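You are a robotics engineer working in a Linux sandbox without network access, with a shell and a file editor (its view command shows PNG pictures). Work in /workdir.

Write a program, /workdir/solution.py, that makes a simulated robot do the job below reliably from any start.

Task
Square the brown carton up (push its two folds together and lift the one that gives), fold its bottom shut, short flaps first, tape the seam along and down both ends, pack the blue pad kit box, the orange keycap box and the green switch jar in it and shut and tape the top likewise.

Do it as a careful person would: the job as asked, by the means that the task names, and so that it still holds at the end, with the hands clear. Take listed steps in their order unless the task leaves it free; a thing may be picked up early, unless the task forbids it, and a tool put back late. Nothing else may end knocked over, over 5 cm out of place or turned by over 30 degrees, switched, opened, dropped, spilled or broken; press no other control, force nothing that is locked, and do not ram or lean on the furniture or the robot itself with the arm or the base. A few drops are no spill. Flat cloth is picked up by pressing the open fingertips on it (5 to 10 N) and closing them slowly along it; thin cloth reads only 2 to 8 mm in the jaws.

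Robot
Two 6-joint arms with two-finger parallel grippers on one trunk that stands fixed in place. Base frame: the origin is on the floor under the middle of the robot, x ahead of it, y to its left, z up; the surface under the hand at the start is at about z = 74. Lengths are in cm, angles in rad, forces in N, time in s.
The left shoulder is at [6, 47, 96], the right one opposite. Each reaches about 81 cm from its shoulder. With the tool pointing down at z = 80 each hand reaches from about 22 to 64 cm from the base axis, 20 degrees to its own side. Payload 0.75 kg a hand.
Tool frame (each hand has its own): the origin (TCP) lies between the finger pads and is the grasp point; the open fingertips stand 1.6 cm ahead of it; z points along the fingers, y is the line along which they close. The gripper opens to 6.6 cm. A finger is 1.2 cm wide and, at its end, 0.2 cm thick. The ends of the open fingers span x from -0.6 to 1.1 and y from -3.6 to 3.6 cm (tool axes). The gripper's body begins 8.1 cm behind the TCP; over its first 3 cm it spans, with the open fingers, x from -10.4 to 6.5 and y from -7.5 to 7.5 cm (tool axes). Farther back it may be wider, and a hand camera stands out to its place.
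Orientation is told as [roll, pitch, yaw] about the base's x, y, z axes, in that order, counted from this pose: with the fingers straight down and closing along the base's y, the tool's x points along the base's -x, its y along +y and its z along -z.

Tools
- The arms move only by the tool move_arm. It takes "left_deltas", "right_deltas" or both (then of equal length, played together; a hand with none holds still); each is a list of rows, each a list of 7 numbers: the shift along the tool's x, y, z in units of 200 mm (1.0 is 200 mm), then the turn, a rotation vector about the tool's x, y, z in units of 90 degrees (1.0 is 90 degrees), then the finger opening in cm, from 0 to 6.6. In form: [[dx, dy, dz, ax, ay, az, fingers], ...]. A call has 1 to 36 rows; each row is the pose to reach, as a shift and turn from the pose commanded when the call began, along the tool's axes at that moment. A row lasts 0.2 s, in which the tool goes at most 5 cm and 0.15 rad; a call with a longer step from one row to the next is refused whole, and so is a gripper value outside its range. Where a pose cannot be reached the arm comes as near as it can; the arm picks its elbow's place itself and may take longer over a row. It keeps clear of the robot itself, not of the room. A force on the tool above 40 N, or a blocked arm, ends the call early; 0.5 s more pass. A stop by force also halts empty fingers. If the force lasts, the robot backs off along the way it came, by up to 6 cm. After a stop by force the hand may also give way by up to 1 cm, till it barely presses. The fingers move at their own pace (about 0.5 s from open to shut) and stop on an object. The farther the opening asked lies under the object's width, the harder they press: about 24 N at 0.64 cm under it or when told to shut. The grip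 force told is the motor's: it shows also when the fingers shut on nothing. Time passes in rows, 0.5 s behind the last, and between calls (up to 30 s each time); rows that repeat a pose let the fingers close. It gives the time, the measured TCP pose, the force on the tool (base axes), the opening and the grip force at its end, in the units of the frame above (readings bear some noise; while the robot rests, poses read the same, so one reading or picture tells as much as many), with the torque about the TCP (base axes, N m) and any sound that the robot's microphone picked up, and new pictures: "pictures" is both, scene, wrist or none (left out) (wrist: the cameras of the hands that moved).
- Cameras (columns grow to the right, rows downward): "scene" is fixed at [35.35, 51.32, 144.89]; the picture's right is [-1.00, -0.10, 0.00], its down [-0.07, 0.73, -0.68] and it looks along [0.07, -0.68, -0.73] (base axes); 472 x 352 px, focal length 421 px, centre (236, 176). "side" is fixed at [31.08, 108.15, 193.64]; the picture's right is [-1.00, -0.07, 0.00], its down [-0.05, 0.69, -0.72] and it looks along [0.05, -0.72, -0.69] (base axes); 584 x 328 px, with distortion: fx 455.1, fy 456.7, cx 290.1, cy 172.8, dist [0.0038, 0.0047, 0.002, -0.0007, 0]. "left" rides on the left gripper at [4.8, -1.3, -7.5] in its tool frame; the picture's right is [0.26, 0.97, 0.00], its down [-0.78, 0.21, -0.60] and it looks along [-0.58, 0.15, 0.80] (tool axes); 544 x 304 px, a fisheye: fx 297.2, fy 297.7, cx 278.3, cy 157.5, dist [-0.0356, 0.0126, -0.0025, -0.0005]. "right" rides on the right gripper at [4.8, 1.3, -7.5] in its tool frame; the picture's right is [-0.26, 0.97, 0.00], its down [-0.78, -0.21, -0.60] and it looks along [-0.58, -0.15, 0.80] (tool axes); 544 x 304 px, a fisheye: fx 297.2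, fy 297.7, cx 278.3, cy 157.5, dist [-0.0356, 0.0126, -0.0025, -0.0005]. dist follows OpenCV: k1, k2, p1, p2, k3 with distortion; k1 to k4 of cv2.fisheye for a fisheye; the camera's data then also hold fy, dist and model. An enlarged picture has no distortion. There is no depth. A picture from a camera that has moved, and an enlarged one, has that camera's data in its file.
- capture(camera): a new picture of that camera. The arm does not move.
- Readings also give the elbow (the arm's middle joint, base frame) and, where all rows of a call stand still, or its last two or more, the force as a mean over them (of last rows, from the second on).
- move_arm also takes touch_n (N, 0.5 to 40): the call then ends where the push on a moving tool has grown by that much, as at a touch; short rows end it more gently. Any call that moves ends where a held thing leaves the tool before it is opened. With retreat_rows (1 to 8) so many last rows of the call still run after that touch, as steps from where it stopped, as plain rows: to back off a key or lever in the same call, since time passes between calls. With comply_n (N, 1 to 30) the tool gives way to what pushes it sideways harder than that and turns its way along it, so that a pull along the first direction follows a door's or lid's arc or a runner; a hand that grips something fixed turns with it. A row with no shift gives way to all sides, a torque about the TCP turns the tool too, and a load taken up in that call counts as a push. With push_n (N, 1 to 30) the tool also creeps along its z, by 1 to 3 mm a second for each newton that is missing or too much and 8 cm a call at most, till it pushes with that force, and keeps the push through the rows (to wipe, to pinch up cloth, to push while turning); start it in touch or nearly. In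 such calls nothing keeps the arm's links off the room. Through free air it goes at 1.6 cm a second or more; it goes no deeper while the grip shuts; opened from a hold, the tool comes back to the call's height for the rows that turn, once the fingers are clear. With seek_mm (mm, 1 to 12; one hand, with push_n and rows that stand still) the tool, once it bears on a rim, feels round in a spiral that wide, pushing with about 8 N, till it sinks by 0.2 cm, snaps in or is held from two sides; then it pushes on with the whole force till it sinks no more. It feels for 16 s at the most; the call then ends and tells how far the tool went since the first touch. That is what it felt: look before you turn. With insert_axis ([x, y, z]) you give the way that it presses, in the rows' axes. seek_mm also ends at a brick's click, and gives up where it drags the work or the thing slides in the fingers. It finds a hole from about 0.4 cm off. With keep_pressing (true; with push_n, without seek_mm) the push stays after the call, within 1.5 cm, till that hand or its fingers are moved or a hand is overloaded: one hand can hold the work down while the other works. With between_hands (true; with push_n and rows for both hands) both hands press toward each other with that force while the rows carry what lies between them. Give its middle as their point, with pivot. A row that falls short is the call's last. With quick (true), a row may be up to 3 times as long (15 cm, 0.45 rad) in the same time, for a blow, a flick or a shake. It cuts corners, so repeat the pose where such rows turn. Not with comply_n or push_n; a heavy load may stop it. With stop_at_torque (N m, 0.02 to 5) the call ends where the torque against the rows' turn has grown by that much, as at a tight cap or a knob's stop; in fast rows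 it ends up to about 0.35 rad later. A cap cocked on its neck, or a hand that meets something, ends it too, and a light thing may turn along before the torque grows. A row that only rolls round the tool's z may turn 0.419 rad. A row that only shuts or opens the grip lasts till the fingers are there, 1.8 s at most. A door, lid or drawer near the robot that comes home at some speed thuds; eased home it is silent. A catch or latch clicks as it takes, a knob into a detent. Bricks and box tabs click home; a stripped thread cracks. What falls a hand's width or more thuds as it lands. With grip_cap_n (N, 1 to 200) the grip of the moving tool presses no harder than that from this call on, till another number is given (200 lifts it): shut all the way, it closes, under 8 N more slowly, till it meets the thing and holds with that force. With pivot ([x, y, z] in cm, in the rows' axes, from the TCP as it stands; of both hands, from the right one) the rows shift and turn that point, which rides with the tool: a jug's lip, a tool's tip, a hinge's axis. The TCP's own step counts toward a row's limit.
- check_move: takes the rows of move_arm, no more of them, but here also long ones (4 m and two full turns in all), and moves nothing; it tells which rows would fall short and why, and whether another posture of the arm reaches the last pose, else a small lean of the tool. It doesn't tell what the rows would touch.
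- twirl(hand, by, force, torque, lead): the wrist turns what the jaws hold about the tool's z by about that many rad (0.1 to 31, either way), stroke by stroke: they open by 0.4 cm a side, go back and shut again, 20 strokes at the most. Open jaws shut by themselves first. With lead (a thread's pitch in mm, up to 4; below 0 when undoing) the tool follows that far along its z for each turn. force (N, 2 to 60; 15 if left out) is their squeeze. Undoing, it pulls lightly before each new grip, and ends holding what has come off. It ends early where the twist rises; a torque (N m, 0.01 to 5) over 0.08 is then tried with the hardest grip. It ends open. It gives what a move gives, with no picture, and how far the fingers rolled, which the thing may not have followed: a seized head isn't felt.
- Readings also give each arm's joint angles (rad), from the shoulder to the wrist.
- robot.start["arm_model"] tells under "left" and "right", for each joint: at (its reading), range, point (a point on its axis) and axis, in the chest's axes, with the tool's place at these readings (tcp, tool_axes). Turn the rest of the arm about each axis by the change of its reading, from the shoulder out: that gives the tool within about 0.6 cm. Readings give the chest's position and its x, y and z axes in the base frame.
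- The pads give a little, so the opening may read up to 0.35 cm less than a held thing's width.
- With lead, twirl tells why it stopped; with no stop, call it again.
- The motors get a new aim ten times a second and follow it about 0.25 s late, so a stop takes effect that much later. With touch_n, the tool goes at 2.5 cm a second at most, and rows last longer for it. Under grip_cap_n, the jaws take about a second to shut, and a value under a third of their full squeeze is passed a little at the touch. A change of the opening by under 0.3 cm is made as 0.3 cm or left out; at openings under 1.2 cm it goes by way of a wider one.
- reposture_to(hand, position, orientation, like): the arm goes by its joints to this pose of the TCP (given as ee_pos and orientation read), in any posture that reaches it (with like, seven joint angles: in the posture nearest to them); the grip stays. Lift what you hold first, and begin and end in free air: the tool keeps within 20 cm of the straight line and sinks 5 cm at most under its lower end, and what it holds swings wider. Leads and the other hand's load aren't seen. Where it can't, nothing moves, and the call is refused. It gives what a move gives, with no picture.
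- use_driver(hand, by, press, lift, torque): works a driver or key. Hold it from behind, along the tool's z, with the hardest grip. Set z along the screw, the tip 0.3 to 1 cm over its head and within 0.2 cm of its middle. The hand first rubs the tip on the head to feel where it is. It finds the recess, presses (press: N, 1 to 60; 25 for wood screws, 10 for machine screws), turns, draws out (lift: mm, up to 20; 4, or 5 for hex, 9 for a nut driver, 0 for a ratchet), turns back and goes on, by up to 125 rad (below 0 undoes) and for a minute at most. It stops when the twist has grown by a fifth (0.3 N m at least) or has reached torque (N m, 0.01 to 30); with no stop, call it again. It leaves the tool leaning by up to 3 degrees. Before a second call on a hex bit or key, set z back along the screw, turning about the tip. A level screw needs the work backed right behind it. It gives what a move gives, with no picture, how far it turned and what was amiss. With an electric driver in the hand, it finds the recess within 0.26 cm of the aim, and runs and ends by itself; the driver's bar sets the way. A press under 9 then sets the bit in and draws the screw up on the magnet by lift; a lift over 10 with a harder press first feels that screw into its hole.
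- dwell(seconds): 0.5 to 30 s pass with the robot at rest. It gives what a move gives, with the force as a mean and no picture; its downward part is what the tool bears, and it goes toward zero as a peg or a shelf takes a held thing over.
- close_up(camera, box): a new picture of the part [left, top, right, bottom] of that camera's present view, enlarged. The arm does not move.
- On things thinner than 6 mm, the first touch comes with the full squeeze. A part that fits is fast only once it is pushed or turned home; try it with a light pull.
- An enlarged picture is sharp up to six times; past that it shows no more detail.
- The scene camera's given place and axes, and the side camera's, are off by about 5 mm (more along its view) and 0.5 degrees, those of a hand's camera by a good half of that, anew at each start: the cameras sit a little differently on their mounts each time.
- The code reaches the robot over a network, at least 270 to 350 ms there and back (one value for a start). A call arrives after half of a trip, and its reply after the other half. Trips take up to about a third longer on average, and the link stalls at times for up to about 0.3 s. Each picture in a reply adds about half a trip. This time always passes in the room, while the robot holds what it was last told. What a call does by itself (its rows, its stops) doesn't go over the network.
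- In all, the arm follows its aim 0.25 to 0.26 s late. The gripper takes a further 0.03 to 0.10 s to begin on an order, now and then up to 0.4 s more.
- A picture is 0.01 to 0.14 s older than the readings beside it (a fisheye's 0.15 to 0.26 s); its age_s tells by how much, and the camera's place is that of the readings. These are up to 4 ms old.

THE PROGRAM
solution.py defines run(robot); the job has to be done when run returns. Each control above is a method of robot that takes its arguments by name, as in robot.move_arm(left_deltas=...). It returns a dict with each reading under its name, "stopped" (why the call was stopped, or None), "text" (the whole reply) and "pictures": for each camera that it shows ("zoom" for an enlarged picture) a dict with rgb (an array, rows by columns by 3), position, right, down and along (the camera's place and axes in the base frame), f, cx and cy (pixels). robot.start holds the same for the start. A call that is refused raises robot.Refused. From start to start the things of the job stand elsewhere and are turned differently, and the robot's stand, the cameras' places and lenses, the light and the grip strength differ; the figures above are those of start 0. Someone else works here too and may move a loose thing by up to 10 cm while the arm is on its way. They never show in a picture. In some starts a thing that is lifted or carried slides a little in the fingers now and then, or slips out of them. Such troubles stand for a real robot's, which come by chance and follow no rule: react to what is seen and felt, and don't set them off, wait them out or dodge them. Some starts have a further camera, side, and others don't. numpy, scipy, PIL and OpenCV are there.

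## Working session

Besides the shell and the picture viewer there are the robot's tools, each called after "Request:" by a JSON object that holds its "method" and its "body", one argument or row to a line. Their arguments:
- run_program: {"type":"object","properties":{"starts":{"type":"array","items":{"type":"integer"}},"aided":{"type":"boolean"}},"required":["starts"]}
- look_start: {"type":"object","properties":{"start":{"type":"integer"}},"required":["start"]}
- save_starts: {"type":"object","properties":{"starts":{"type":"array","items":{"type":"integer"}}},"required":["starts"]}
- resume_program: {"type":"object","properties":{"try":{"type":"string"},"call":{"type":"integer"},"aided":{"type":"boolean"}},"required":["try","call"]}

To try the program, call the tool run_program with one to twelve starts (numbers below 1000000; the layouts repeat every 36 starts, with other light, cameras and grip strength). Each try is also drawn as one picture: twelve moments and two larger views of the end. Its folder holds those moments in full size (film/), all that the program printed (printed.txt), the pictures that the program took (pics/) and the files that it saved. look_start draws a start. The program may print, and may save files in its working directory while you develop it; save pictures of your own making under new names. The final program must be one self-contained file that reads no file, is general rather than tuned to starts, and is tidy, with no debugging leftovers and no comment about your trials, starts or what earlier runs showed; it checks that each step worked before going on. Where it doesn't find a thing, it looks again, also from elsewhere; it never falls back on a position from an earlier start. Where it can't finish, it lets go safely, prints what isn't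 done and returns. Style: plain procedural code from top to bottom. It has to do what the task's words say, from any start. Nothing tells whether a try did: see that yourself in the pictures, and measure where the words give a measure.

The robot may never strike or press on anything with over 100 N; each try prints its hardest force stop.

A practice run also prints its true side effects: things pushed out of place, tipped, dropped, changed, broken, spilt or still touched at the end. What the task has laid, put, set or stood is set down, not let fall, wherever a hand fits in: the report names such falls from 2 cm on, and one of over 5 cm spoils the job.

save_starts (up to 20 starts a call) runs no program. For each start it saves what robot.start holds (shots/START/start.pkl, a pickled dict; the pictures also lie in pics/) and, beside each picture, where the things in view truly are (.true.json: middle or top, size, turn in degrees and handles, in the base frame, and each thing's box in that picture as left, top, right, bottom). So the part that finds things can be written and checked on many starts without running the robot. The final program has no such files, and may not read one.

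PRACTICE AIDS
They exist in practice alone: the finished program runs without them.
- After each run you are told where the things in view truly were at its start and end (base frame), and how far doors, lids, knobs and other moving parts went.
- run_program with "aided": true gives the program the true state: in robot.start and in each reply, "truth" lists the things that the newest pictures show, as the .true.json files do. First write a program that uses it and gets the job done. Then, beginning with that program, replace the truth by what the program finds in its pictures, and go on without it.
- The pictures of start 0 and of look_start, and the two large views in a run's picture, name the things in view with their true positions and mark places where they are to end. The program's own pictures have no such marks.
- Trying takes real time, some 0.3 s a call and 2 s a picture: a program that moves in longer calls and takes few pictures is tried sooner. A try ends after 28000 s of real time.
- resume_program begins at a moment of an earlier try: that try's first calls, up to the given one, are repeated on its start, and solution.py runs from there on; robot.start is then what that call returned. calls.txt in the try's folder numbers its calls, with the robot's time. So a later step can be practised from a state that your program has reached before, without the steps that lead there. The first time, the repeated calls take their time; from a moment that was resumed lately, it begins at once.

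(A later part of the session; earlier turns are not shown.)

```bash
cd /workdir; cat src/b_vision.py; grep -n "^def " src/b_find.py src/b_truth.py
```

```text
# ---------------------------------------------------------------- pictures

BLUR = 0.5
WARM_TINTS = np.array([(0.06, 0), (0.2, 0.19), (0.33, 0.2), (0.39, 0.53), (0.63, 0.55), (0.7, 0.39)])
FINGER = np.array([(x, y, z) for z, xs, ys in ((1.8, (-0.4, 1.2), (-0.25, 0.5)), (-5.4, (-2.9, 3.4), (0.3, 3.6))) for x in xs for y in ys])


def ramp(x, zero, one):
    return np.clip((x - zero) / (one - zero), 0, 1)


def project(view, points):
    local = (points - view['place']) @ view['axes']
    return view['centre'] + view['f'] * local[..., :2] / np.maximum(local[..., 2:], 0.5)


def on_plane(view, pixels, z):
    rays = np.concatenate([(pixels - view['centre']) / view['f'], np.ones_like(pixels[..., :1])], -1) @ view['axes'].T
    return view['place'] + rays * (z - view['place'][2]) / np.minimum(rays[..., 2:], -0.02)


def sample(image, pixels):
    if not pixels.size:
        return np.zeros(pixels.shape[:-1] + image.shape[2:])
    flat = np.clip(pixels, -9, 9999).reshape(-1, 2).astype(np.float32)
    rows = np.resize(flat, (len(flat) // 1000 + 1, 1000, 2))
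    values = cv2.remap(image, rows, None, cv2.INTER_LINEAR).reshape(-1, *image.shape[2:])
    return values[:len(flat)].reshape(*pixels.shape[:-1], *image.shape[2:])


def cover(view, parts, scale=1.0):
    """The mask of these convex parts in the view."""
    mask = np.zeros(np.round(np.array(view['seen'].shape) * scale).astype(int), np.uint8)
    for part in parts:
        cv2.fillConvexPoly(mask, cv2.convexHull(np.round(16 * (scale * (project(view, part) + 0.5) - 0.5)).astype(np.int32)), 1, shift=4)
    return mask


def grain(view, parts):
    """The size of a pixel on these parts."""
    return np.linalg.norm(np.vstack(parts).mean(0) - view['place']) / view['f']


def blobs(shows):
    mask = cv2.morphologyEx((shows > 0.5).astype(np.uint8), cv2.MORPH_CLOSE, np.ones((5, 5)))
    return cv2.findContours(mask, cv2.RETR_EXTERNAL, cv2.CHAIN_APPROX_SIMPLE)[0]


def solid(shows):
    """A colour's map with the print inside its patches filled in."""
    shows = shows.astype(np.float32)
    for blob in blobs(shows):
        cv2.fillConvexPoly(shows, cv2.convexHull(blob), 1)
    return shows


def make_view(name, reply):
    """A picture without distortion, its camera, and for each colour a map of where it shows.

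    The tints a and b are the logarithms of red over green and of green over blue. Where red is overexposed, b tells a.
    """
    picture = reply['pictures'][name]
    rgb, f, centre = picture['rgb'].astype(np.float32), picture['f'], vec(picture['cx'], picture['cy']) - 0.5
    seen = np.ones(rgb.shape[:2], np.float32)
    view = dict(name=name, place=vec(*picture['position']), axes=np.column_stack([picture[k] for k in ('right', 'down', 'along')]), f=f)
    if picture.get('model') == 'fisheye':
        lens = np.array([[f, 0, centre[0]], [0, picture['fy'], centre[1]], [0, 0, 1]])
        centre = vec(360, 200)
        maps = cv2.fisheye.initUndistortRectifyMap(lens, vec(*picture['dist']), np.eye(3), np.array([[f, 0, 360], [0, f, 200], [0, 0, 1.0]]), (720, 400), cv2.CV_32FC1)
        rgb, seen = cv2.remap(rgb, *maps, cv2.INTER_CUBIC, borderMode=cv2.BORDER_REPLICATE).clip(0, 255), cv2.remap(seen, *maps, cv2.INTER_NEAREST)
    view.update(centre=centre, seen=seen, pivot=view['place'], tool=view['axes'], error=S['error'][name], doubt=S['doubt'][name])
    if name in HANDS:
        p, r = reading(reply, name)
        view.update(pivot=p, tool=r)
        seen[cover(view, [p + ((FINGER + (0, reply[name + '_opening'] / 2, 0)) * (1, side, 1)) @ r.T for side in (-1, 1)]) > 0] = 0
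    logs = np.log(cv2.GaussianBlur(rgb, (0, 0), 0.8) + 4)
    light, a, b = logs.mean(2), logs[..., 0] - logs[..., 1], logs[..., 1] - logs[..., 2]
    pale = (seen > 0) & (light > 4.7) & (np.hypot(a, b - 0.05) < 0.18)
    grey = pale & (rgb.max(2) < 252)
    if grey.sum() > S['white'].get(name, (0,))[0]:
        S['white'][name] = (grey.sum(), np.median(a[grey]), np.median(b[grey]), np.median(light[pale]))
    _, a0, b0, light0 = S['white'].get(name, (0, 0, 0.05, 5.3))
    a, b, light = a - a0, b - b0, light - light0
    burnt = logs[..., 0] > np.log(246)
    a[burnt], b[burnt] = np.maximum(a, np.interp(b, *WARM_TINTS.T))[burnt], np.maximum(b, 0)[burnt]
    dark = cv2.morphologyEx(((light < -1.05) & (abs(cv2.blur(a, (3, 3))) < 0.13)).astype(np.uint8), cv2.MORPH_OPEN, np.ones((3, 3)))
    red, amber = ramp(a - b, 0.2, 0.4) * ramp(a, 0.3, 0.45), ramp(a, 0.26, 0.34) * ramp(b - a, 0.1, 0.2) * ramp(b, 0.45, 0.6)
    view.update(rgb=cv2.GaussianBlur(rgb, (0, 0), 0.6), light=light, a=a, b=b, clear=seen * (1 - dark), red=red, gun=np.maximum(red, amber),
                tape=np.maximum(ramp(light, -0.8, -1.2), ramp(a, 0.36, 0.48)), any=np.ones_like(a),
                brown=ramp(a, 0.09, 0.18) * ramp(b, 0.1, 0.22) * ramp(a, 0.52, 0.42) * (1 - dark),
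                orange=solid(seen * ramp(a, 0.22, 0.32) * ramp(1.2 * a - b, -0.04, 0.03) * ramp(b - 0.45 * a, 0, 0.06)),
                blue=solid(seen * ramp(a, -0.12, -0.26) * ramp(b, 0.02, -0.08)), green=ramp(a, -0.15, -0.3) * ramp(b, 0.1, 0.25))
    return view


def look(*cameras):
    return [make_view(name, S['reply'] | {'pictures': S['robot'].capture(camera=name)['pictures']}) for name in cameras]


def corrected(view, error):
    """The view with its camera turned about the hand, or itself, and shifted."""
    m = view['tool'] @ Rot.from_rotvec(np.radians(error[:3])).as_matrix() @ view['tool'].T
    return view | dict(axes=m @ view['axes'], place=view['pivot'] + m @ (view['place'] - view['pivot']) + error[3:])


# ---------------------------------------------------------------- fitting a model's edges to pictures

def block(origin, *sides):
    return origin + np.array([(i, j, k) for i in (0, 1) for j in (0, 1) for k in (0, 1)]) @ np.array(sides)


def drum(centre, axis, radius):
    ring = axes(axis, vec(0.6, 0.5, 0.62)) @ np.array([way(a) for a in range(0, 360, 18)]).T
    return np.vstack([centre + radius * ring.T + side * axis / 2 for side in (-1, 1)])


def hidden(view, points, parts, owner=-1):
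    """Which points lie behind a part other than their own."""
    rays, behind = points - view['place'], False
    for k, part in enumerate(parts):
        planes = ConvexHull(part).equations
        slope, room = rays @ planes[:, :3].T, -planes[:, :3] @ view['place'] - planes[:, 3]
        reach = room / np.where(abs(slope) < 1e-9, 1e-9, slope)
        enter, leave = np.where(slope < 0, reach, 0).max(-1), np.where(slope >= 0, reach, 9).min(-1)
        behind |= (owner != k) & (enter < leave) & (enter < 1 - 0.1 / np.linalg.norm(rays, axis=-1))
    return behind


def contours(view, parts, spacing=5):
    """Points on the parts' visible contours: as blends of two corners, with their outward normal, and whether they are on the whole's outline."""
    corners, starts = np.vstack(parts), np.cumsum([0] + [len(part) for part in parts])
    pixels, sides = project(view, corners), []
    for k in range(len(parts)):
        hull = starts[k] + cv2.convexHull(pixels[starts[k]:starts[k + 1]].astype(np.float32), returnPoints=False).ravel()
        sides += [(i, j, k) for i, j in zip(hull, np.roll(hull, -1))]
    sides = np.array(sides)
    spans = pixels[sides[:, 1]] - pixels[sides[:, 0]]
    counts = np.minimum(np.linalg.norm(spans, axis=1) / spacing + 0.6, 60).astype(int)
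    side = np.repeat(np.arange(len(sides)), counts)
    t = ((np.arange(len(side)) - (np.cumsum(counts) - counts)[side] + 0.5) / counts[side])[:, None]
    ends, owner, normal = sides[side, :2], sides[side, 2], spans[side, ::-1] * (1, -1) / np.linalg.norm(spans[side], axis=1, keepdims=True)
    spots = corners[ends[:, 0]] * (1 - t) + corners[ends[:, 1]] * t
    points = project(view, spots)
    keep = (sample(view['clear'], points) > 0.9) & ~hidden(view, spots, parts, owner)
    mask = cover(view, parts)
    outer = sample(mask, points + 2.5 * normal) + sample(mask, points + 5 * normal) == 0
    return dict(ends=ends[keep], t=t[keep], owner=owner[keep], normal=normal[keep], outer=outer[keep], pixels=points[keep])


def match_edges(view, points, colours, reach):
    """For each contour point the best edge along its normal: how far off it is and how sure."""
    steps = np.arange(-reach - 3, reach + 4)
    lines = points['pixels'][:, None] + steps[:, None] * points['normal'][:, None]
    rgb, clear, own = sample(view['rgb'], lines), sample(view['clear'], lines), np.zeros(lines.shape[:2])
    for colour in set(colours):
        mine = np.array(colours)[points['owner']] == colour
        own[mine] = sample(view[colour], lines[mine])
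    change = np.linalg.norm(rgb[:, 4:-2] - rgb[:, 2:-4], axis=2)
    sharp = ramp(change / (rgb.mean((1, 2))[:, None] + 30), 0.04, 0.3)
    peak = (change >= np.roll(change, 1, 1)) & (change >= np.roll(change, -1, 1))
    fitting = np.where((points['outer'] & (np.array(colours)[points['owner']] != 'any'))[:, None], ramp(own[:, :-6] - own[:, 6:], 0.1, 0.7), 0.6 * own[:, :-6] * own[:, 6:])
    sure = sharp * peak * fitting * clear[:, :-6] * clear[:, 6:]
    sure[:, [0, -1]] = 0
    n, best = np.arange(len(sure)), np.argmax(sure * np.exp(-0.7 * (steps[3:-3] / reach) ** 2), axis=1).clip(1, 2 * reach - 1)
    before, top, after = (change[n, best + k] for k in (-1, 0, 1))
    return steps[3:-3][best] + BLUR + ((after - before) / (4 * top - 2 * before - 2 * after + 1e-6)).clip(-0.5, 0.5), sure[n, best]


def best_shift(view, parts, colour, reach):
    """The shift in the picture, by up to reach cm, at which the parts best cover a patch of this colour; and how well they do."""
    inside = cover(view, parts, 0.25).astype(np.float32)
    rim = cv2.dilate(inside, np.ones((7, 7))) - inside
    x, y, w, h = cv2.boundingRect((inside + rim).astype(np.uint8))
    if not w:
        return np.zeros(2), 0.0
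    shows = cv2.resize((2 * view[colour] - 1) * view['clear'], inside.shape[::-1], interpolation=cv2.INTER_AREA)
    n = int(reach / grain(view, parts) / 4)
    scores = cv2.matchTemplate(np.pad(shows, n)[y:y + h + 2 * n, x:x + w + 2 * n], (inside - 0.7 * rim)[y:y + h, x:x + w], cv2.TM_CCORR)
    spot = np.unravel_index(scores.argmax(), scores.shape)
    return 4.0 * (vec(*spot[::-1]) - n), scores.max() * (4 * grain(view, parts)) ** 2


def solve(views, model, state, prior, spread, targets):
    """Least squares over the model's values and each camera's error, so that the contour points come onto their targets."""
    free, n = np.flatnonzero(spread > 0), len(state) - 6 * len(views)

    def residuals(x):
        state[free] = x
        corners, out = np.vstack(model(state[:n])), [(x - prior[free]) / spread[free]]
        for k, (view, (points, goal, weight)) in enumerate(zip(views, targets)):
            moved = corners[points['ends'][:, 0]] * (1 - points['t']) + corners[points['ends'][:, 1]] * points['t']
            miss = np.sum((project(corrected(view, state[n + 6 * k:n + 6 * k + 6]), moved) - goal) * points['normal'], 1)
            out.append(miss * weight)
        return np.concatenate(out)

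    state[free] = least_squares(residuals, state[free], x_scale=spread[free], max_nfev=3).x


def fit(views, model, colours, guess, spread, search=0, errors=None, capture=2.0):
    """Moves the model until its contours lie on the pictures' edges. Gives its values, the share of its outline that was found, and the cameras' errors."""
    n = len(guess)
    prior = np.concatenate([guess] + [view['error'] for view in views])
    spread = np.concatenate([spread] + [view['doubt'] for view in views])
    state = prior.copy() if errors is None else np.concatenate([guess, np.ravel(errors)])
    widest = min(capture / min(grain(view, model(guess)) for view in views), 48)
    for reach in [0] * bool(search) + [r for r in (48, 34, 22, 14, 9, 6) if r < 1.2 * widest] + [4, 3]:
        parts, targets, found, total = model(state[:n]), [], 0, 1e-6
        for view, error in zip(views, state[n:].reshape(-1, 6)):
            view = corrected(view, error)
            points = contours(view, parts)
            if reach:
                off, sure = match_edges(view, points, colours, reach)
                goal, weight = points['pixels'] + off[:, None] * points['normal'], np.sqrt(sure / (1 + (2.5 * off / reach) ** 2)) / (0.6 * reach)
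                hits = (sure > 0.2) * (abs(off) < max(1.6, 0.15 / grain(view, parts)))
                found, total = found + np.sum(hits * points['outer']), total + np.sum(points['outer'])
            else:
                shift, score = best_shift(view, parts, colours[0], search)
                goal, weight = points['pixels'] + shift, points['outer'] * (score > 0) / 20
            targets.append((points, goal, weight))
        solve(views, model, state, prior, spread, targets)
    return state[:n], found / total, state[n:].reshape(-1, 6)


# ---------------------------------------------------------------- the carton

def carton_parts(c, u, w, angle, flaps):
    """Walls and flaps of the carton about its middle; the flaps at its +w end, short ones first, have these angles, those at the other end the last one."""
    n = np.cross(w, u)
    slant = WIDTH * (cos(angle) * u + sin(angle) * n)
    a = c - (LENGTH * u + slant) / 2
    sides = [(a + slant, -slant), (a + LENGTH * u, slant), (a + LENGTH * u + slant, -LENGTH * u), (a, LENGTH * u)]
    walls, upper, lower = [], [], []
    for k, (start, side) in enumerate(sides):
        out, half = unit(np.cross(side, w)), WALL / 2 - BOARD * (k < 2)
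        walls.append(block(start - half * w, side, 2 * half * w, BOARD * out))
        start, side = start + 0.3 * unit(side), side - 0.6 * unit(side)
        for parts, end, bend in ((upper, w, flaps[k]), (lower, -w, flaps[4])):
            parts.append(block(start + half * end, side, (FLAP - 0.1 * (k < 2)) * (cos(bend) * end - sin(bend) * out), BOARD * (cos(bend) * out + sin(bend) * end)))
    return walls + upper + lower


def lying(x):
    """The tube on its front wall: that wall's middle, its direction, and the angle at the left fold."""
    u = way(x[2])
    return carton_parts(at(x, TABLE + BOARD) + WIDTH / 2 * (cos(x[3]) * u + sin(x[3]) * UP), u, np.cross(u, UP), x[3], np.zeros(5))


def standing(x):
    """The carton on end: middle, seam direction, shear, angles of the near, far, left and right flap, and of those below."""
    rise = FLAP if x[8] < 45 else BOARD
    return carton_parts(at(x, TABLE + rise + WALL / 2), way(x[2]), UP, x[3], x[4:])
src/b_find.py:8:def calibrated(view):
src/b_find.py:12:def edginess(view, parts, colours):
src/b_find.py:18:def agreement(views, parts, colours):
src/b_find.py:23:def best_fit(views, model, colours, fits):
src/b_find.py:27:def best_place(views, parts, colour, reach):
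src/b_find.py:43:def locate(views, model, colours, guesses, spread, search, tries=1):
src/b_find.py:50:def learn(views, errors):
src/b_find.py:60:def see_tube(views, c, yaws, search):
src/b_find.py:65:def flap_angle(views, x, k):
src/b_find.py:87:def see_standing(views, c, f, flaps, below, search):
src/b_find.py:104:def shows_inside(views, c, f, name):
src/b_find.py:114:def onto_carton(view, carton):
src/b_find.py:122:def tape_marks(views, x):
src/b_find.py:141:def patches(view, colour, z, smallest, largest):
src/b_find.py:149:def filled(views, parts, colour):
src/b_find.py:156:def item_model(size):
src/b_find.py:163:def see_item(view, name, spots, yaws, sizes, search):
src/b_find.py:179:def spot_item(view, name):
src/b_find.py:186:def lying_gun(x, side=0):
src/b_find.py:196:def see_gun(view, guesses, search, side=0, close=False):
src/b_find.py:212:def red_patches(view):
src/b_find.py:216:def spot_gun(view):
src/b_find.py:225:def bare_table(views):
src/b_find.py:236:def table_edge(bare):
src/b_find.py:243:def held_gun(roller, r):
src/b_find.py:254:def hand_error(view, carton, l):
src/b_find.py:264:def onto_seam(view, c, f, top):
src/b_find.py:282:def swung(roller, r, f, x):
src/b_find.py:289:def edge_maps(view):
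src/b_find.py:295:def slide(maps, layers, pixels, reach):
src/b_find.py:301:def onto_side(view, carton):
src/b_find.py:321:def see_from_side(view, roller, r, f):
src/b_find.py:339:def see_from_front(view, roller, r, f, swings):
src/b_truth.py:5:def soft(f):
src/b_truth.py:13:def things(cams=('side', 'scene')):
src/b_truth.py:22:def box_truth(T):
src/b_truth.py:35:def shear(T):
src/b_truth.py:40:def flap_truth(T, f):
src/b_truth.py:47:def flap_note(step, place):
src/b_truth.py:64:def note(name, pic=None, half=22):
src/b_truth.py:76:def look(*cams):
src/b_truth.py:98:def told_tube(x, share):
src/b_truth.py:105:def told_standing(x, share):
src/b_truth.py:112:def told_item(name, seen):
src/b_truth.py:118:def told_gun(seen):
src/b_truth.py:124:def told_packed(c, f):
src/b_truth.py:129:def gun_truth(top):
src/b_truth.py:138:def told_held(name, q, m, share, c, f, top):
src/b_truth.py:144:def gun_note(name, c, f, top):
src/b_truth.py:149:def box_off(c, f):
src/b_truth.py:154:def told_in(c, f):
src/b_truth.py:159:def gun_state(name):
```

```bash
cd /workdir; sed -n 1,135p src/b_find.py; sed -n 1,30p src/b_truth.py; sed -n 72,128p src/b_truth.py;  sed -n 149,158p src/b_truth.py
```

```text
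# ---------------------------------------------------------------- finding things

BROWN = ['brown'] * 12


def calibrated(view):
    return corrected(view, view['error'])


def edginess(view, parts, colours):
    """How much of the parts' contours lies on edges of the picture."""
    off, sure = match_edges(view, contours(view, parts), colours, 4)
    return 10 * grain(view, parts) * np.sum(sure * np.exp(-(off / 2.5) ** 2) - 0.12)


def agreement(views, parts, colours):
    """How well the parts explain the pictures: by the area of their colour that they cover and by their edges."""
    return sum(np.sum(((2 * v[colours[0]] - 1) * v['clear'])[cover(v, parts) > 0]) * grain(v, parts) ** 2 + edginess(v, parts, colours) for v in views)


def best_fit(views, model, colours, fits):
    return max(fits, key=lambda found: agreement(list(map(corrected, views, found[2])), model(found[0]), colours))


def best_place(views, parts, colour, reach):
    """How well the parts cover patches of this colour in all views, at their best shift over the table by up to reach cm; and that shift."""
    z, n, scores = np.vstack(parts)[:, 2].mean(), int(2 * reach), 0
    for view in views:
        shadows = [2 * on_plane(view, project(view, part), z)[:, :2].clip(-99, 149) for part in parts]
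        low = np.floor(np.vstack(shadows).min(0)) - 4
        size = (np.vstack(shadows).max(0) - low + 5).astype(int)
        inside = np.zeros(size[::-1], np.float32)
        for shadow in shadows:
            cv2.fillConvexPoly(inside, cv2.convexHull(np.round(shadow - low).astype(np.int32)), 1)
        cells = np.stack(np.meshgrid(*((low[k] + np.arange(-n, size[k] + n)) / 2 for k in (0, 1)), z), -1)[:, :, 0]
        shows = sample((2 * view[colour] - 1) * view['clear'], project(view, cells))
        scores += cv2.matchTemplate(shows, 1.7 * inside - 0.7 * cv2.dilate(inside, np.ones((7, 7))), cv2.TM_CCORR)
    return scores.max(), (vec(*np.unravel_index(scores.argmax(), scores.shape)[::-1]) - n) / 2


def locate(views, model, colours, guesses, spread, search, tries=1):
    """Fits the model from the most promising guesses; gives the best fit."""
    placed = [(*best_place(list(map(calibrated, views)), model(x), colours[0], search), x) for x in guesses]
    starts = [np.r_[x[:2] + shift, x[2:]] for _, shift, x in sorted(placed, key=lambda p: -p[0])[:tries]]
    return best_fit(views, model, colours, [fit(views, model, colours, x, spread, min(search, 5)) for x in starts])


def learn(views, errors):
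    """Keeps what a good fit has shown of the errors of the hands' cameras."""
    for view, error in zip(views, errors):
        name = view['name']
        if name in HANDS:
            known = S['doubt'][name][0] < 2
            S['error'][name] = (S['error'][name] + (0.3 if known else 1) * (error - S['error'][name])) * vec(1, 1, 1, 0, 0, 0)
            S['doubt'][name] = vec(1.3, 1.3, 1.3, 0.4, 0.4, 0.4)


def see_tube(views, c, yaws, search):
    fits = [locate(views, lying, BROWN, [np.r_[c[:2], yaw, angle] for yaw in yaws], vec(8, 8, 12, 25), search) for angle in (2, 15, 30, 45, 65, 90, 110)]
    return best_fit(views, lying, BROWN, fits)


def flap_angle(views, x, k):
    """The angle at which flap k best explains the pictures: by its free edge, by its outline, and by being bright where it faces up."""
    angles = np.arange(-60, 140 if k < 6 else 96, 3.0)
    others = [part for i, part in enumerate(standing(x)) if i != k and not (k > 5 and i in (4, 5) and x[i] > 60)]
    flaps = np.array([standing(np.r_[x[:k], angle, x[k + 1:]])[k] for angle in angles])[:, :, None, None]
    hinge, side, length, thick = flaps[:, 0], *(flaps[:, i] - flaps[:, 0] for i in (4, 2, 1))
    grid = hinge + thick / 2 + np.linspace(0.06, 0.94, 12)[:, None, None] * side + vec(0.15, 0.35, 0.55, 0.75, 0.9, 1)[:, None] * length
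    score = np.zeros(len(angles))
    for view in views:
        pixels, rays = project(view, grid), grid - view['place']
        seen = (sample(view['clear'], pixels) > 0.9) & ~hidden(view, grid, others)
        facing = np.sum(thick * rays, -1) / np.linalg.norm(rays, axis=-1) / BOARD
        brown, lit = sample(view['brown'], pixels), ramp(sample(view['light'], pixels), -0.75, -0.45)
        shade = abs(lit - ramp(-np.sign(facing) * thick[..., 2] / BOARD, 0.1, 0.45))
        face = np.where(sample(cover(view, others), pixels), 0.4 * (brown - 1), 2 * brown - 1) - 0.6 * shade * brown
        across = (pixels[:, -1, -1] - pixels[:, 0, -1])[:, None, None, ::-1] * (1, -1)
        line = np.log(sample(view['rgb'], pixels[:, :, -1:] + across / np.linalg.norm(across, axis=-1, keepdims=True) * np.arange(-3, 4)[:, None]) + 8)
        step = np.linalg.norm(line[:, :, 2:] - line[:, :, :-2], axis=-1) * vec(0.6, 0.9, 1, 0.9, 0.6)
        score += np.sum((face * seen * abs(facing))[..., :-1], (1, 2)) * 0.4 + np.sum((ramp(step.max(-1), 0.04, 0.3) - 0.35) * seen[..., -1], 1)
    return angles[score.argmax()]


def see_standing(views, c, f, flaps, below, search):
    """The standing carton with the angles of its upper flaps; the short ones only while the long ones leave them in sight."""
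    guesses = [np.r_[c[:2], heading(f) + yaw, 90 + shear, flaps, below] for yaw in range(-21, 22, 7) for shear in (0, -9)]
    loose = min(flaps) < 90
    x, share, errors = locate(views, standing, BROWN, guesses, np.r_[5, 5, 10, 5, [4 * loose] * 4, 0], search)
    for _ in range(3 * loose):
        before = x.copy()
        for k in (6, 7, 4, 5):
            if k > 5 or max(x[6:8]) < 25:
                x[k] = flap_angle(list(map(corrected, views, errors)), x, k)
        changed = abs(x - before).max() > 8
        x, share, errors = fit(views, standing, BROWN, x, vec(5, 5, 10, 5, 2, 2, 2, 2, 0), 0, errors, 2 * (changed or share < 0.6))
        if not changed:
            break
    return x, share, errors


def shows_inside(views, c, f, name):
    """Whether a thing's colour shows in the open carton, more vividly than shaded card does."""
    l = np.cross(UP, f)
    floor, mouth = (block(at(c, TABLE + z) - LENGTH / 2 * f - WIDTH / 2 * l, LENGTH * f, WIDTH * l, height * UP) for z, height in ((1, 6), (WALL, 0.5)))
    areas = [np.sum((v[name.split()[0]] > 0.6) * (abs(cv2.blur(v['a'], (3, 3)) - 0.08) > 0.34) * cover(v, [floor]) * cover(v, [mouth]) * v['clear'])
             * grain(v, [floor]) ** 2 for v in views]
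    log('     inside', name[:4], np.array(areas))  #dev
    return max(areas) > 3


def onto_carton(view, carton):
    """A close view of the shut carton, corrected by the carton's edges."""
    view = view | dict(doubt=vec(6, 6, 6, 1.2, 1.2, 1.2))
    starts = [view['error'] / 2 + vec(x, y, 0, 0, 0, 0) for x in (-5, 0, 5) for y in range(-12, 13, 4)]
    fits = [fit([view], lambda x: carton, BROWN, np.zeros(1), np.zeros(1), 0, start) for start in starts]
    return corrected(view, best_fit([view], lambda x: carton, BROWN, fits)[2][0])


def tape_marks(views, x):
    """How clearly tape shows, in the best view, at stations down the far end, along the seam and down the near end."""
    parts, f, l = standing(x), way(x[2]), way(x[2] + 90)
    top, end, wall = at(x, np.vstack(parts)[:, 2].max()), (LENGTH / 2 + BOARD + 0.1) * f, way(x[2] + x[3])
    down = np.arange(1.3, 4.4, 1)[:, None] * UP
    across = vec(-4.6, -4, -3.4, -1.6, -1.2, -0.8, 0.8, 1.2, 1.6, 3.4, 4, 4.6)[:, None]
    marks = []
    for stations, side in ((top + end - down, wall), (top + np.linspace(10.2, -10.2, 25)[:, None] * f, l), (top - end - down, wall)):
        grid, best = stations[:, None] + across * side, np.zeros(len(stations))
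        for view in views:
            pixels = project(view, grid)
            seen = np.all((sample(view['seen'], pixels) > 0.9) & ~hidden(view, grid, parts), 1)
            tints = sample(cv2.blur(np.dstack([view[k] for k in ('light', 'a', 'b')]), (5, 5)), pixels).reshape(-1, 4, 3, 3).mean(2)
            for level in np.moveaxis(tints @ vec((1, 2, 0), (0, 1, 1)).T, -1, 0):


# ---------------------------------------------------------------- truth logging (dev)
EDGES = [23,28,18,18,28,18,28,18,18,23,23,19,23,23,28,23,23,23,28,33,19,18,23,18,18,28,18,23,23,18,28,18,18,18,23,23]
def soft(f):
    def g(*a, **k):
        try: return f(*a, **k)
        except Exception as e:
            if S.get('aided'): log('  truth?', f.__name__, repr(e)[:60])
    return g


def things(cams=('side', 'scene')):
    T = {}
    for cam in cams if S.get('aided') else ():
        if cam == 'side' and not S.get('side', 1): continue
        T.update({t['name']: t for t in S['robot'].capture(camera=cam).get('truth') or []})
    S.setdefault('T', {}).update(T)
    return T


def box_truth(T):
    g = lambda n: T.get('brown carton ' + n)
    us = [s * vec(*g(n)['axis']) for n, s in (('front bottom flap', -1), ('front top flap', 1), ('back bottom flap', 1), ('back top flap', -1)) if g(n)]
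    ws = [-vec(*g(n)['axis']) for n in ('left wall', 'back wall', 'right wall') if g(n)]
    u = unit(np.sum(us, 0) + 1e-12); w = unit(ws[0]); n = np.cross(u, w); th = shear(T)
    side = 15 * cos(th) * u + 15 * sin(th) * n
    if 'brown carton' in T: c = vec(*T['brown carton']['centre']) + 0.175 * n + side / 2
    elif g('back wall'): c = vec(*g('back wall')['centre']) - 0.175 * n - side / 2
    elif g('left wall'): c = vec(*g('left wall')['centre']) + 11.175 * u
    if T: log(s)
    if pic: zoom(name, c + 3 * UP if pic is True else pic, half, 'side')


def look(*cams):
    import sys
    R = [S['robot'].capture(camera=cam) for cam in cams]; pics = {cam: r['pictures'][cam] for cam, r in zip(cams, R)}
    n = int(os.getcwd().split('start')[-1])
    for cam in cams if 244 <= n <= 248 else ():
        if cam in (HANDS if n > 246 else HANDS[n % 2:][:1]):
            if cam not in DEV.setdefault('gain', {}):
                v = make_view(cam, S['reply'] | {'pictures': pics}); S['white'].pop(cam)
                DEV['gain'][cam] = 220 / np.median(v['rgb'][(v['brown'] > .9) & (v['light'] > -.45)][:, 1]); log('gain', cam, DEV['gain'][cam])
            pics[cam] = dict(pics[cam], rgb=np.clip(pics[cam]['rgb'] * DEV['gain'][cam], 0, 254).astype(np.uint8))
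    T = DEV['T'] = {t['name']: t for r in R for t in r.get('truth') or []} | things()
    fr = sys._getframe(1); name = fr.f_code.co_name
    if name == 'look_at': name = fr.f_back.f_code.co_name
    os.makedirs('data', exist_ok=True); DEV['d'] = DEV.get('d', 0) + 1
    pickle.dump(dict(name=name, pics=pics, truth=T, pose={h: pose(h) for h in HANDS}, aim=dict(S['aim']), gun=S.get('gun'), edge=S.get('edge'), call=S['robot'].n,
                     opening={h: opening(h) for h in HANDS}, mount=S['mount'], S={k: S.get(k) for k in ('white', 'error', 'doubt', 'items', 'home', 'flaps')},
                     args={k: v for k, v in (fr.f_back if name.startswith('find_') and fr.f_code.co_name == 'look_at' else fr).f_locals.items() if isinstance(v, (np.ndarray, float, int, str, tuple)) and np.size(k) and len(repr(v)) < 600}),
                open(f"data/{DEV['d']:02d}_{name}.pkl", 'wb'))
    return [make_view(name, S['reply'] | {'pictures': pics}) for name in cams]


@soft
def told_tube(x, share):
    log(f"  #{DEV['d']} tube {x} share {share:.2f}")
    T = DEV['T']; c, u, n, w = box_truth(T); th = shear(T)
    log('       err', x - np.r_[(c - 7.5 * cos(th) * u)[:2], heading(u), th], 'w', w)


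@soft
def told_standing(x, share):
    log(f"  #{DEV['d']} standing {x[:8]} share {share:.2f}")
    T = DEV['T']; c, u, n, w = box_truth(T); S['T'].update(T); f = way(x[2] + wrap(heading(u) - x[2], 180))
    log('       err', x[:8] - np.r_[c[:2], heading(f), shear(T) if w[2] > 0 else 180 - shear(T), flap_truth(T, f)], 'w', w)


@soft
def told_item(name, seen):
    t = DEV['T'].get(name)
    log(f"  #{DEV['d']} {name[:5]}", seen and (seen[0][:2], round(heading(seen[1])), seen[2][1]), *(['err', (seen[0] - t['centre'])[:2], round(wrap(heading(seen[1]) - t['yaw'], 180)) * (name[0] != 'g')] if t and seen else [t and t['centre']]))


@soft
def told_gun(seen):
    t = (things(('right', 'side')) or DEV['T']).get('red tape gun')
    log(f"  #{DEV['d']} gun", seen and (seen[0][:2], round(heading(seen[1])), seen[2]), *(['err', (seen[0] - t['centre'])[:2], round(wrap(heading(seen[1]) - t['yaw'])), 'tilt', t['tilt']] if t and seen else [t and t['centre']]))


@soft
def told_packed(c, f):
    l = np.cross(UP, f)
    log('   left', [k[:4] for k in S['items']], {k[:4]: (np.array([f, l, UP]) @ (vec(*t['centre']) - c), round(wrap(t['yaw'] - heading(l), 180))) for k, t in DEV['T'].items() if k in ITEMS})


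def box_off(c, f):
    p, u, n, w = box_truth(S['T']); return np.r_[(p - c) @ f, (p - c) @ np.cross(UP, f), wrap(heading(u) - heading(f), 180)]


@soft
def told_in(c, f):
    DEV['T'] = things(('left', 'side', 'scene')); note('  now'); told_packed(c, f)


@soft
```

```bash
cd /workdir; export OMP_NUM_THREADS=1 OPENBLAS_NUM_THREADS=1; awk '/turned l/{p=1} p' runs/112_start256/log.txt | cut -c1-200 | head -40; echo; for r in runs/1{06,07,11,12}_start*; do [ -f $r/log.txt ] && echo -n "${r:5} " && awk '/== flipped/{print prev; p=1; next} /== spread/{p=0} p&&/standing|blocked/{print} /standing/{prev=$0}' $r/log.txt | sed -E 's/#[0-9]+ standing//; s/share.*//; s/ +/ /g' | tr '\n' ' ' && echo; done | cut -c1-220
```

```text
  turned l p=[41.1  6.2 86. ] err=[ 1.7  1.8 -0.2] F=[-5. 12.  5.] o=2.98 g=0.0
  turned r p=[ 37.2 -11.2  86. ] err=[ 0.9 -1.3 -0.4] F=[ -6. -12.   5.] o=2.98 g=0.4
  down l p=[41.5  6.3 81.5] err=[ 2.   1.9 -0.3] F=[-4. 12.  6.] o=2.98 g=0.1
  down r p=[ 37.  -10.9  81.4] err=[ 0.8 -1.  -0.4] F=[ -6. -13.   7.] o=2.98 g=0.6
  #47 standing [ 40.8  -2.7 -18.3  92.1   0.2   0.9   1.1   0.4] share 0.91
   still taped? 0.019375354051589966
placed? [ 4.8 -0.2] -4
  #48 standing [ 36.   -3.1 -13.9  92.1   0.1   0.1   0.8   0.9] share 0.76
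placed? [ 0.  -0.6] 1
== flipped call 637 t=1169
  #49 standing [ 34.6  -8.9 -14.2  92.1  -0.1   1.4 -24.9   0.5] share 0.71
  #50 standing [ 34.6 -10.4 -15.2  92.4  -0.6   1.6 -37.2 -36.4] share 0.71
== spread call 683 t=1239
  #51 blue  (array([37.4, 27.3]), 6, 5.4) None
  #52 blue  (array([37.3, 26.1]), 3, 5.4) None
  #53 blue  (array([37.3, 26.2]), 3, 5.4) None
  took blue l p=[38.5 26.6 78.1] err=[-0.1  0.3 -0.5] F=[-0. -0. -8.] o=5.42 g=10.0
  in l p=[ 28.6 -10.3  79.9] err=[-0.1 -0.2  0.2] F=[-6. 10. -1.] o=5.33 g=9.7
  down l p=[ 28.5 -10.3  78.6] err=[-0.2 -0.2  0.3] F=[-8. 14.  2.] o=5.33 g=10.4
  TEXT 711 heard: thud
  LIMIT 711 left ['far'] [ 29.9 -10.4  81.3] [1.04, 1.12, 0.6, 0.44, 1.32, -0.87] 59.4
  #54 standing [ 30.9 -21.5  -7.7  98.7  -0.7  -3.   90.  -35.9] share 0.19
  #55 standing [ 33.2 -27.7   0.7  90.9   1.8  -1.3 -33.5 -36.5] share 0.64
   left ['blue', 'oran', 'gree'] {}
     inside blue [0. 0. 0.]
END ['the blue pad kit box is not found, and the steps after that are not done']

106_start220  [ 36. -3.4 -13.8 90.2 -0.7 1.2 0.9 -0. ]  
106_start221  [ 34.6 -2.1 -10.2 92.7 -0.3 0.8 1.6 0.8]  
106_start222  [ 36.5 -3. -10.3 92.3 -0.1 0.3 -0.3 -0. ]  
106_start223  [ 34.8 -2.3 -11.9 91.1 2.2 0. 1.9 -0.7]  
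106_start224  [ 34.5 -2.7 -13. 92.5 -0.3 0.3 -0.1 2.4]  
106_start225  [ 34.6 -2.9 -11.8 92.6 0.1 0.4 -0.3 1.8]  
106_start226  [ 35. -1.7 -13.7 90.7 -0.4 1.2 1.5 0.3]  
106_start227  [ 34.8 -2.8 -11.9 92. -1.2 0.9 0.9 1.1]  
106_start228  [ 34.5 -2.4 -10.7 92.4 0.1 0.1 0.7 -0.4]  
106_start229  [ 34.8 -2.4 -12.8 92.6 -0.4 0.8 0.2 1.3]  
106_start230  [ 36.1 -2.6 -16.1 90. -0.1 0.6 0.8 0.7]  
106_start231  [ 34.6 -2.3 -16.7 90.9 -0.1 0.3 2.3 -0.4]  
111_start232  [ 34.9 -2.1 -12.8 91.8 -0.7 0.4 1.9 0.3]   [ 35.1 -2.2 -12.6 91.8 1.8 1. -32.2 -29.8]  
111_start235 
111_start238  [ 35.3 -2.7 -17.1 88.6 -3.1 2.5 3.1 -0. ]   [ 37.5 3. -19.9 90.3 0.5 -0.2 -1.5 -20.6]   [ 38.1 4.6 -19. 90. 0.1 0.9 -30.5 -36.7]  
111_start240  [ 35.2 -2.7 -16.6 92.3 -0.2 0.2 1.4 0.3]   [ 35.3 -3.1 -17.4 92.5 -0.4 1.1 -33.1 -31. ]  
111_start241  [ 34.8 -2.6 -13.6 92.3 -0.3 -0.1 0.1 0.9]   [ 34.8 -3.6 -14.1 92.4 -0.3 1.5 -32. -29.9]  
111_start242  [36.5 -3.2 -8.5 91.5 -0.1 0.9 0.8 0.3]   [ 36.7 -3.7 -8.5 91.7 -0.2 0.8 -30.1 -30.2]  
111_start243  [34.6 -2.5 -9.4 90.3 -0.1 1.3 0.5 0.2]   [ 34.5 -1.9 -8.7 90.5 1.6 1.2 -31. -31.3]  
111_start244  [ 34.2 -2.6 -10.1 92.2 -0. 0.7 0.9 2.1]   [ 34.4 -3.2 -10.2 92.2 -0. 1.4 -33.7 -32.6]  
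111_start245  [ 34.7 -3.1 -11.7 91.4 -0.3 1.6 1.4 0.8]   [ 34.8 -3.7 -10.9 91.5 -0.6 1.6 -33.9 -31. ]  
111_start246  [ 36.1 -2.3 -14.1 90.7 2.4 0.1 -0.1 0.9]   [ 36.2 -2.4 -15.2 90.8 -0.4 1.6 -29.7 -29.7]  
111_start247  [ 35.2 -2.2 -17. 91.7 -0.1 0.8 0.9 0.4]   [ 35.3 -2.6 -17.4 91.7 -0.3 1.4 -30.3 -30.6]  
111_start248  [ 35. -2.2 -14.6 92.3 -0.2 1.1 1.6 0. ]   [ 35.2 -1.3 -15. 92.5 -0.2 1.3 -29.8 -31.3]  
112_start235  [ 38.4 -2.7 -15.2 92.5 0.2 0.7 0.7 2.1]   [ 38.1 -3.8 -15.8 92.7 0.1 1.2 -36.3 -33.4]  
112_start249  [ 35. -1.6 -13.4 89.8 0.5 0.2 0.9 0. ]   [ 34.9 -1.5 -12.9 89.9 0.7 1.5 -32.5 -27.2]  
112_start250  [ 36.2 -2. -10.9 92.1 -0.2 -0.1 2. -1.1]   [ 36.5 -1.1 -10.7 92.5 -0.1 0.5 -32.4 -30.8]  
112_start251  [ 35.1 -2.3 -16.5 90.9 -0.3 0.4 2. 0.1]   [ 35.2 -2.6 -16.4 91.2 -0.4 1.1 -33.6 -34.2]  
112_start252  [ 33.3 -2.2 -10.9 88.2 0.9 -0.5 2.2 0. ]   [ 33.8 -1. -9.7 88.4 0.1 0.3 -32.7 -30. ]  
112_start253  [ 35.7 -2.6 -14. 92.4 0.3 1.2 1.3 0.6]   [ 35.9 -2.9 -13.2 92.2 -0.5 1.3 -33.6 -30.2]  
112_start254  [ 35.3 -2.3 -13.3 92.3 0.2 0.2 0.1 0.5]   [ 35.5 -2.4 -12.8 92.2 -2.8 1.4 -30.9 -30.4]  
112_start255  [ 34.8 -1.9 -15.4 92.2 -0.1 0.8 2.7 -0.3]   [ 34.9 -2.3 -15.2 92.6 0.4 0.6 -38. -30.8]  
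112_start256  [ 36. -3.1 -13.9 92.1 0.1 0.1 0.8 0.9]   [ 34.6 -8.9 -14.2 92.1 -0.1 1.4 -24.9 0.5]   [ 34.6 -10.4 -15.2 92.4 -0.6 1.6 -37.2 -36.4]  
112_start257  [ 34.8 -2.4 -11. 92.5 0.1 0.6 0.7 0.7]   [ 34.9 -2.4 -11. 92.4 0.2 0.9 -34.3 -33.7]  
112_start258  [ 36.1 -2.4 -14.8 91.1 -0.3 0.9 1.4 -0.8]   [ 36.1 -2.8 -15.2 91.3 0.2 1. -34.4 -30.9]  
112_start259  [ 34.9 -2.7 -12.8 90.3 -0.2 0.1 0.6 0.9]   [ 34.7 -3.4 -11.8 90.3 -0.4 1. -33.1 -31.8]  
```

```bash
cd /workdir; sed -n 1,40p vt.py; cat ed.py | head -30; cat alld.sh; grep -n "work_place" src/*.py | cut -c1-170
```

```text
# offline vision test helpers
import sys,glob,pickle,time,os
from dm import montage
src=''.join(open(f'/workdir/src/{p}.py').read() for p in ('a_motion','b_vision','b_find','c_job') if os.path.exists(f'/workdir/src/{p}.py'))
exec(compile(src,'lib','exec'))
np.set_printoptions(precision=1,suppress=True,linewidth=200)
DOUBT={'scene':np.full(6,.3),'left':vec(2.5,2.5,2.5,.4,.4,.4),'right':vec(2.5,2.5,2.5,.4,.4,.4)}; DEV={}
_t=open('/workdir/src/b_truth.py').read()
import re
for fn in ('box_truth','shear','flap_truth'): exec(re.search(r'def %s\(.*?\n\n\n'%fn,_t,re.S).group(0))
def runs(pat='06[45]_*'): return sorted(glob.glob('/workdir/runs/'+pat))
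def files(run,pat): return sorted(glob.glob(f'{run}/data/*_{pat}.pkl'),key=lambda f:int(f.split('/')[-1].split('_')[0]))
def reply_of(d):
    r={'pictures':d['pics']}
    for h in HANDS:
        p,R=d['pose'][h]; r[h+'_ee_pos']=p; r[h+'_orientation']=Rot.from_matrix(R@DOWN_AXES).as_euler('xyz'); r[h+'_opening']=d['opening'][h]
    return r
def load(f,cams=None):
    d=pickle.load(open(f,'rb')); r=reply_of(d); S['reply']=r; S['mount']=d['mount']; S.setdefault('T',{}).update(d['truth'])
    d['views']=[make_view(c,r) for c in d['pics'] if not cams or c in cams]; d['tag']=f.split('/')[3][-3:]+' '+f.split('/')[-1][:-4]
    return d
def fresh(run):
    S.clear(); S.update(white={},T={},error={k:np.zeros(6) for k in DOUBT},doubt=dict(DOUBT))
    for f in files(run,'survey?'): load(f)
def draw(view,parts,colours=None,bg=None,crop=True):
    im=(view['rgb'] if bg is None else np.dstack([view[bg]*255]*3)).astype(np.uint8).copy(); im[view['clear']<.5]=(im[view['clear']<.5]*.5+np.array([0,0,70])).astype(np.uint8)
    im=cv2.resize(im,None,fx=2,fy=2); P=contours(view,parts); off,sure=match_edges(view,P,colours or ['brown']*len(parts),3)
    for p,o,s,k in zip(P['pixels'],P['outer'],sure,off): cv2.circle(im,tuple(np.round(p*2+.5).astype(int)),2,((0,255,0) if o else (0,200,255)) if s>.2 and abs(k)<1.6 else ((255,0,0) if o else (255,0,255)),-1)
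    if crop and len(P['pixels']):
        m=((P['pixels'].min(0)+P['pixels'].max(0))).astype(int); h=max(int(np.ptp(P['pixels'],axis=0).max())+30,60)
        im=cv2.resize(cv2.getRectSubPix(im,(2*h,2*h),tuple(m.astype(float))),(400,400),interpolation=cv2.INTER_AREA)
    return im
def true_carton(d):
    T=d['truth']; c,u,n,w=box_truth(T); th=shear(T)
    if abs(w[2])<.5: return lying,np.r_[(c-7.5*cos(th)*u)[:2],heading(u),th]
    f=way(-14+wrap(heading(u)+14,180)); sh=th if np.cross(u,n)[2]>0 else 180-th
    return standing,np.r_[c[:2],heading(f),sh,flap_truth(T,f),0 if w[2]<0 else 90]
def true_gun(d,f):
    g=d['truth'].get('red tape gun'); l=np.cross(UP,f); F=np.column_stack([f,l,UP]); e=F.T@(vec(*g['handles'][0])-vec(*g['centre']))
    le=np.degrees(np.arctan2(-e[0],e[2]))-10.6; side=np.degrees(np.arcsin(e[1]/9.35))
import re
def sub(path, old, new, n=1):
    path='/workdir/src/'+path+'.py'; s=open(path).read()
    assert s.count(old)>=1, (path, old[:60])
    assert n!=1 or s.count(old)==1, ('many', old[:60])
    open(path,'w').write(s.replace(old,new))
def func(path, name, new):
    path='/workdir/src/'+path+'.py'; s=open(path).read()
    m=re.search(r'^def %s\(.*?\n(?=\n\n\S|\Z|def )'%name, s, re.S|re.M)
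    assert m, name
    rest=s[m.end():]
    if not new: rest=rest.lstrip('\n')
    open(path,'w').write(s[:m.start()]+new.lstrip('\n')+rest)
#!/bin/bash
seq 0 35 | xargs -P2 -I{} sh -c "python3 dry.py {} > /tmp/dry_{}.txt 2>&1"
for i in $(seq 0 35); do echo -n "$i[$(grep -o 'aside' /tmp/dry_$i.txt | wc -l)] "; grep -oE 'LIMIT.*|aside.*None|END \[.+\]|Error.*' /tmp/dry_$i.txt | cut -c1-90 | head -3; done
src/c_job.py:13:def work_place(end):
src/c_job.py:117:    place, f, _ = work_place('top')
src/c_job.py:215:    for place, f, _ in map(work_place, ('bottom', 'top')):
src/c_job.py:505:    place, f, _ = work_place('bottom')
src/c_job.py:1012:    (goal, g, top), extra = work_place(end), 3
src/c_job.py:1029:    goal, g, top = work_place(end)
src/c_job.py:1048:            return stand_ready('bottom', *find_standing(*work_place('bottom'), UPRIGHT)[:3])
src/c_job.py:1084:    place, g, _ = work_place('top')
src/c_job.py:1116:        c, f, flaps, views = find_standing(*work_place('top'), UPRIGHT)
src/c_job.py:1120:        c, f, *_ = find_standing(c, f, work_place('bottom')[2], SHUT)
src/t_x.py:5:    x = S['carton']; c, f, top = at(x, TABLE), way(x[2]), work_place('top')[2]
```

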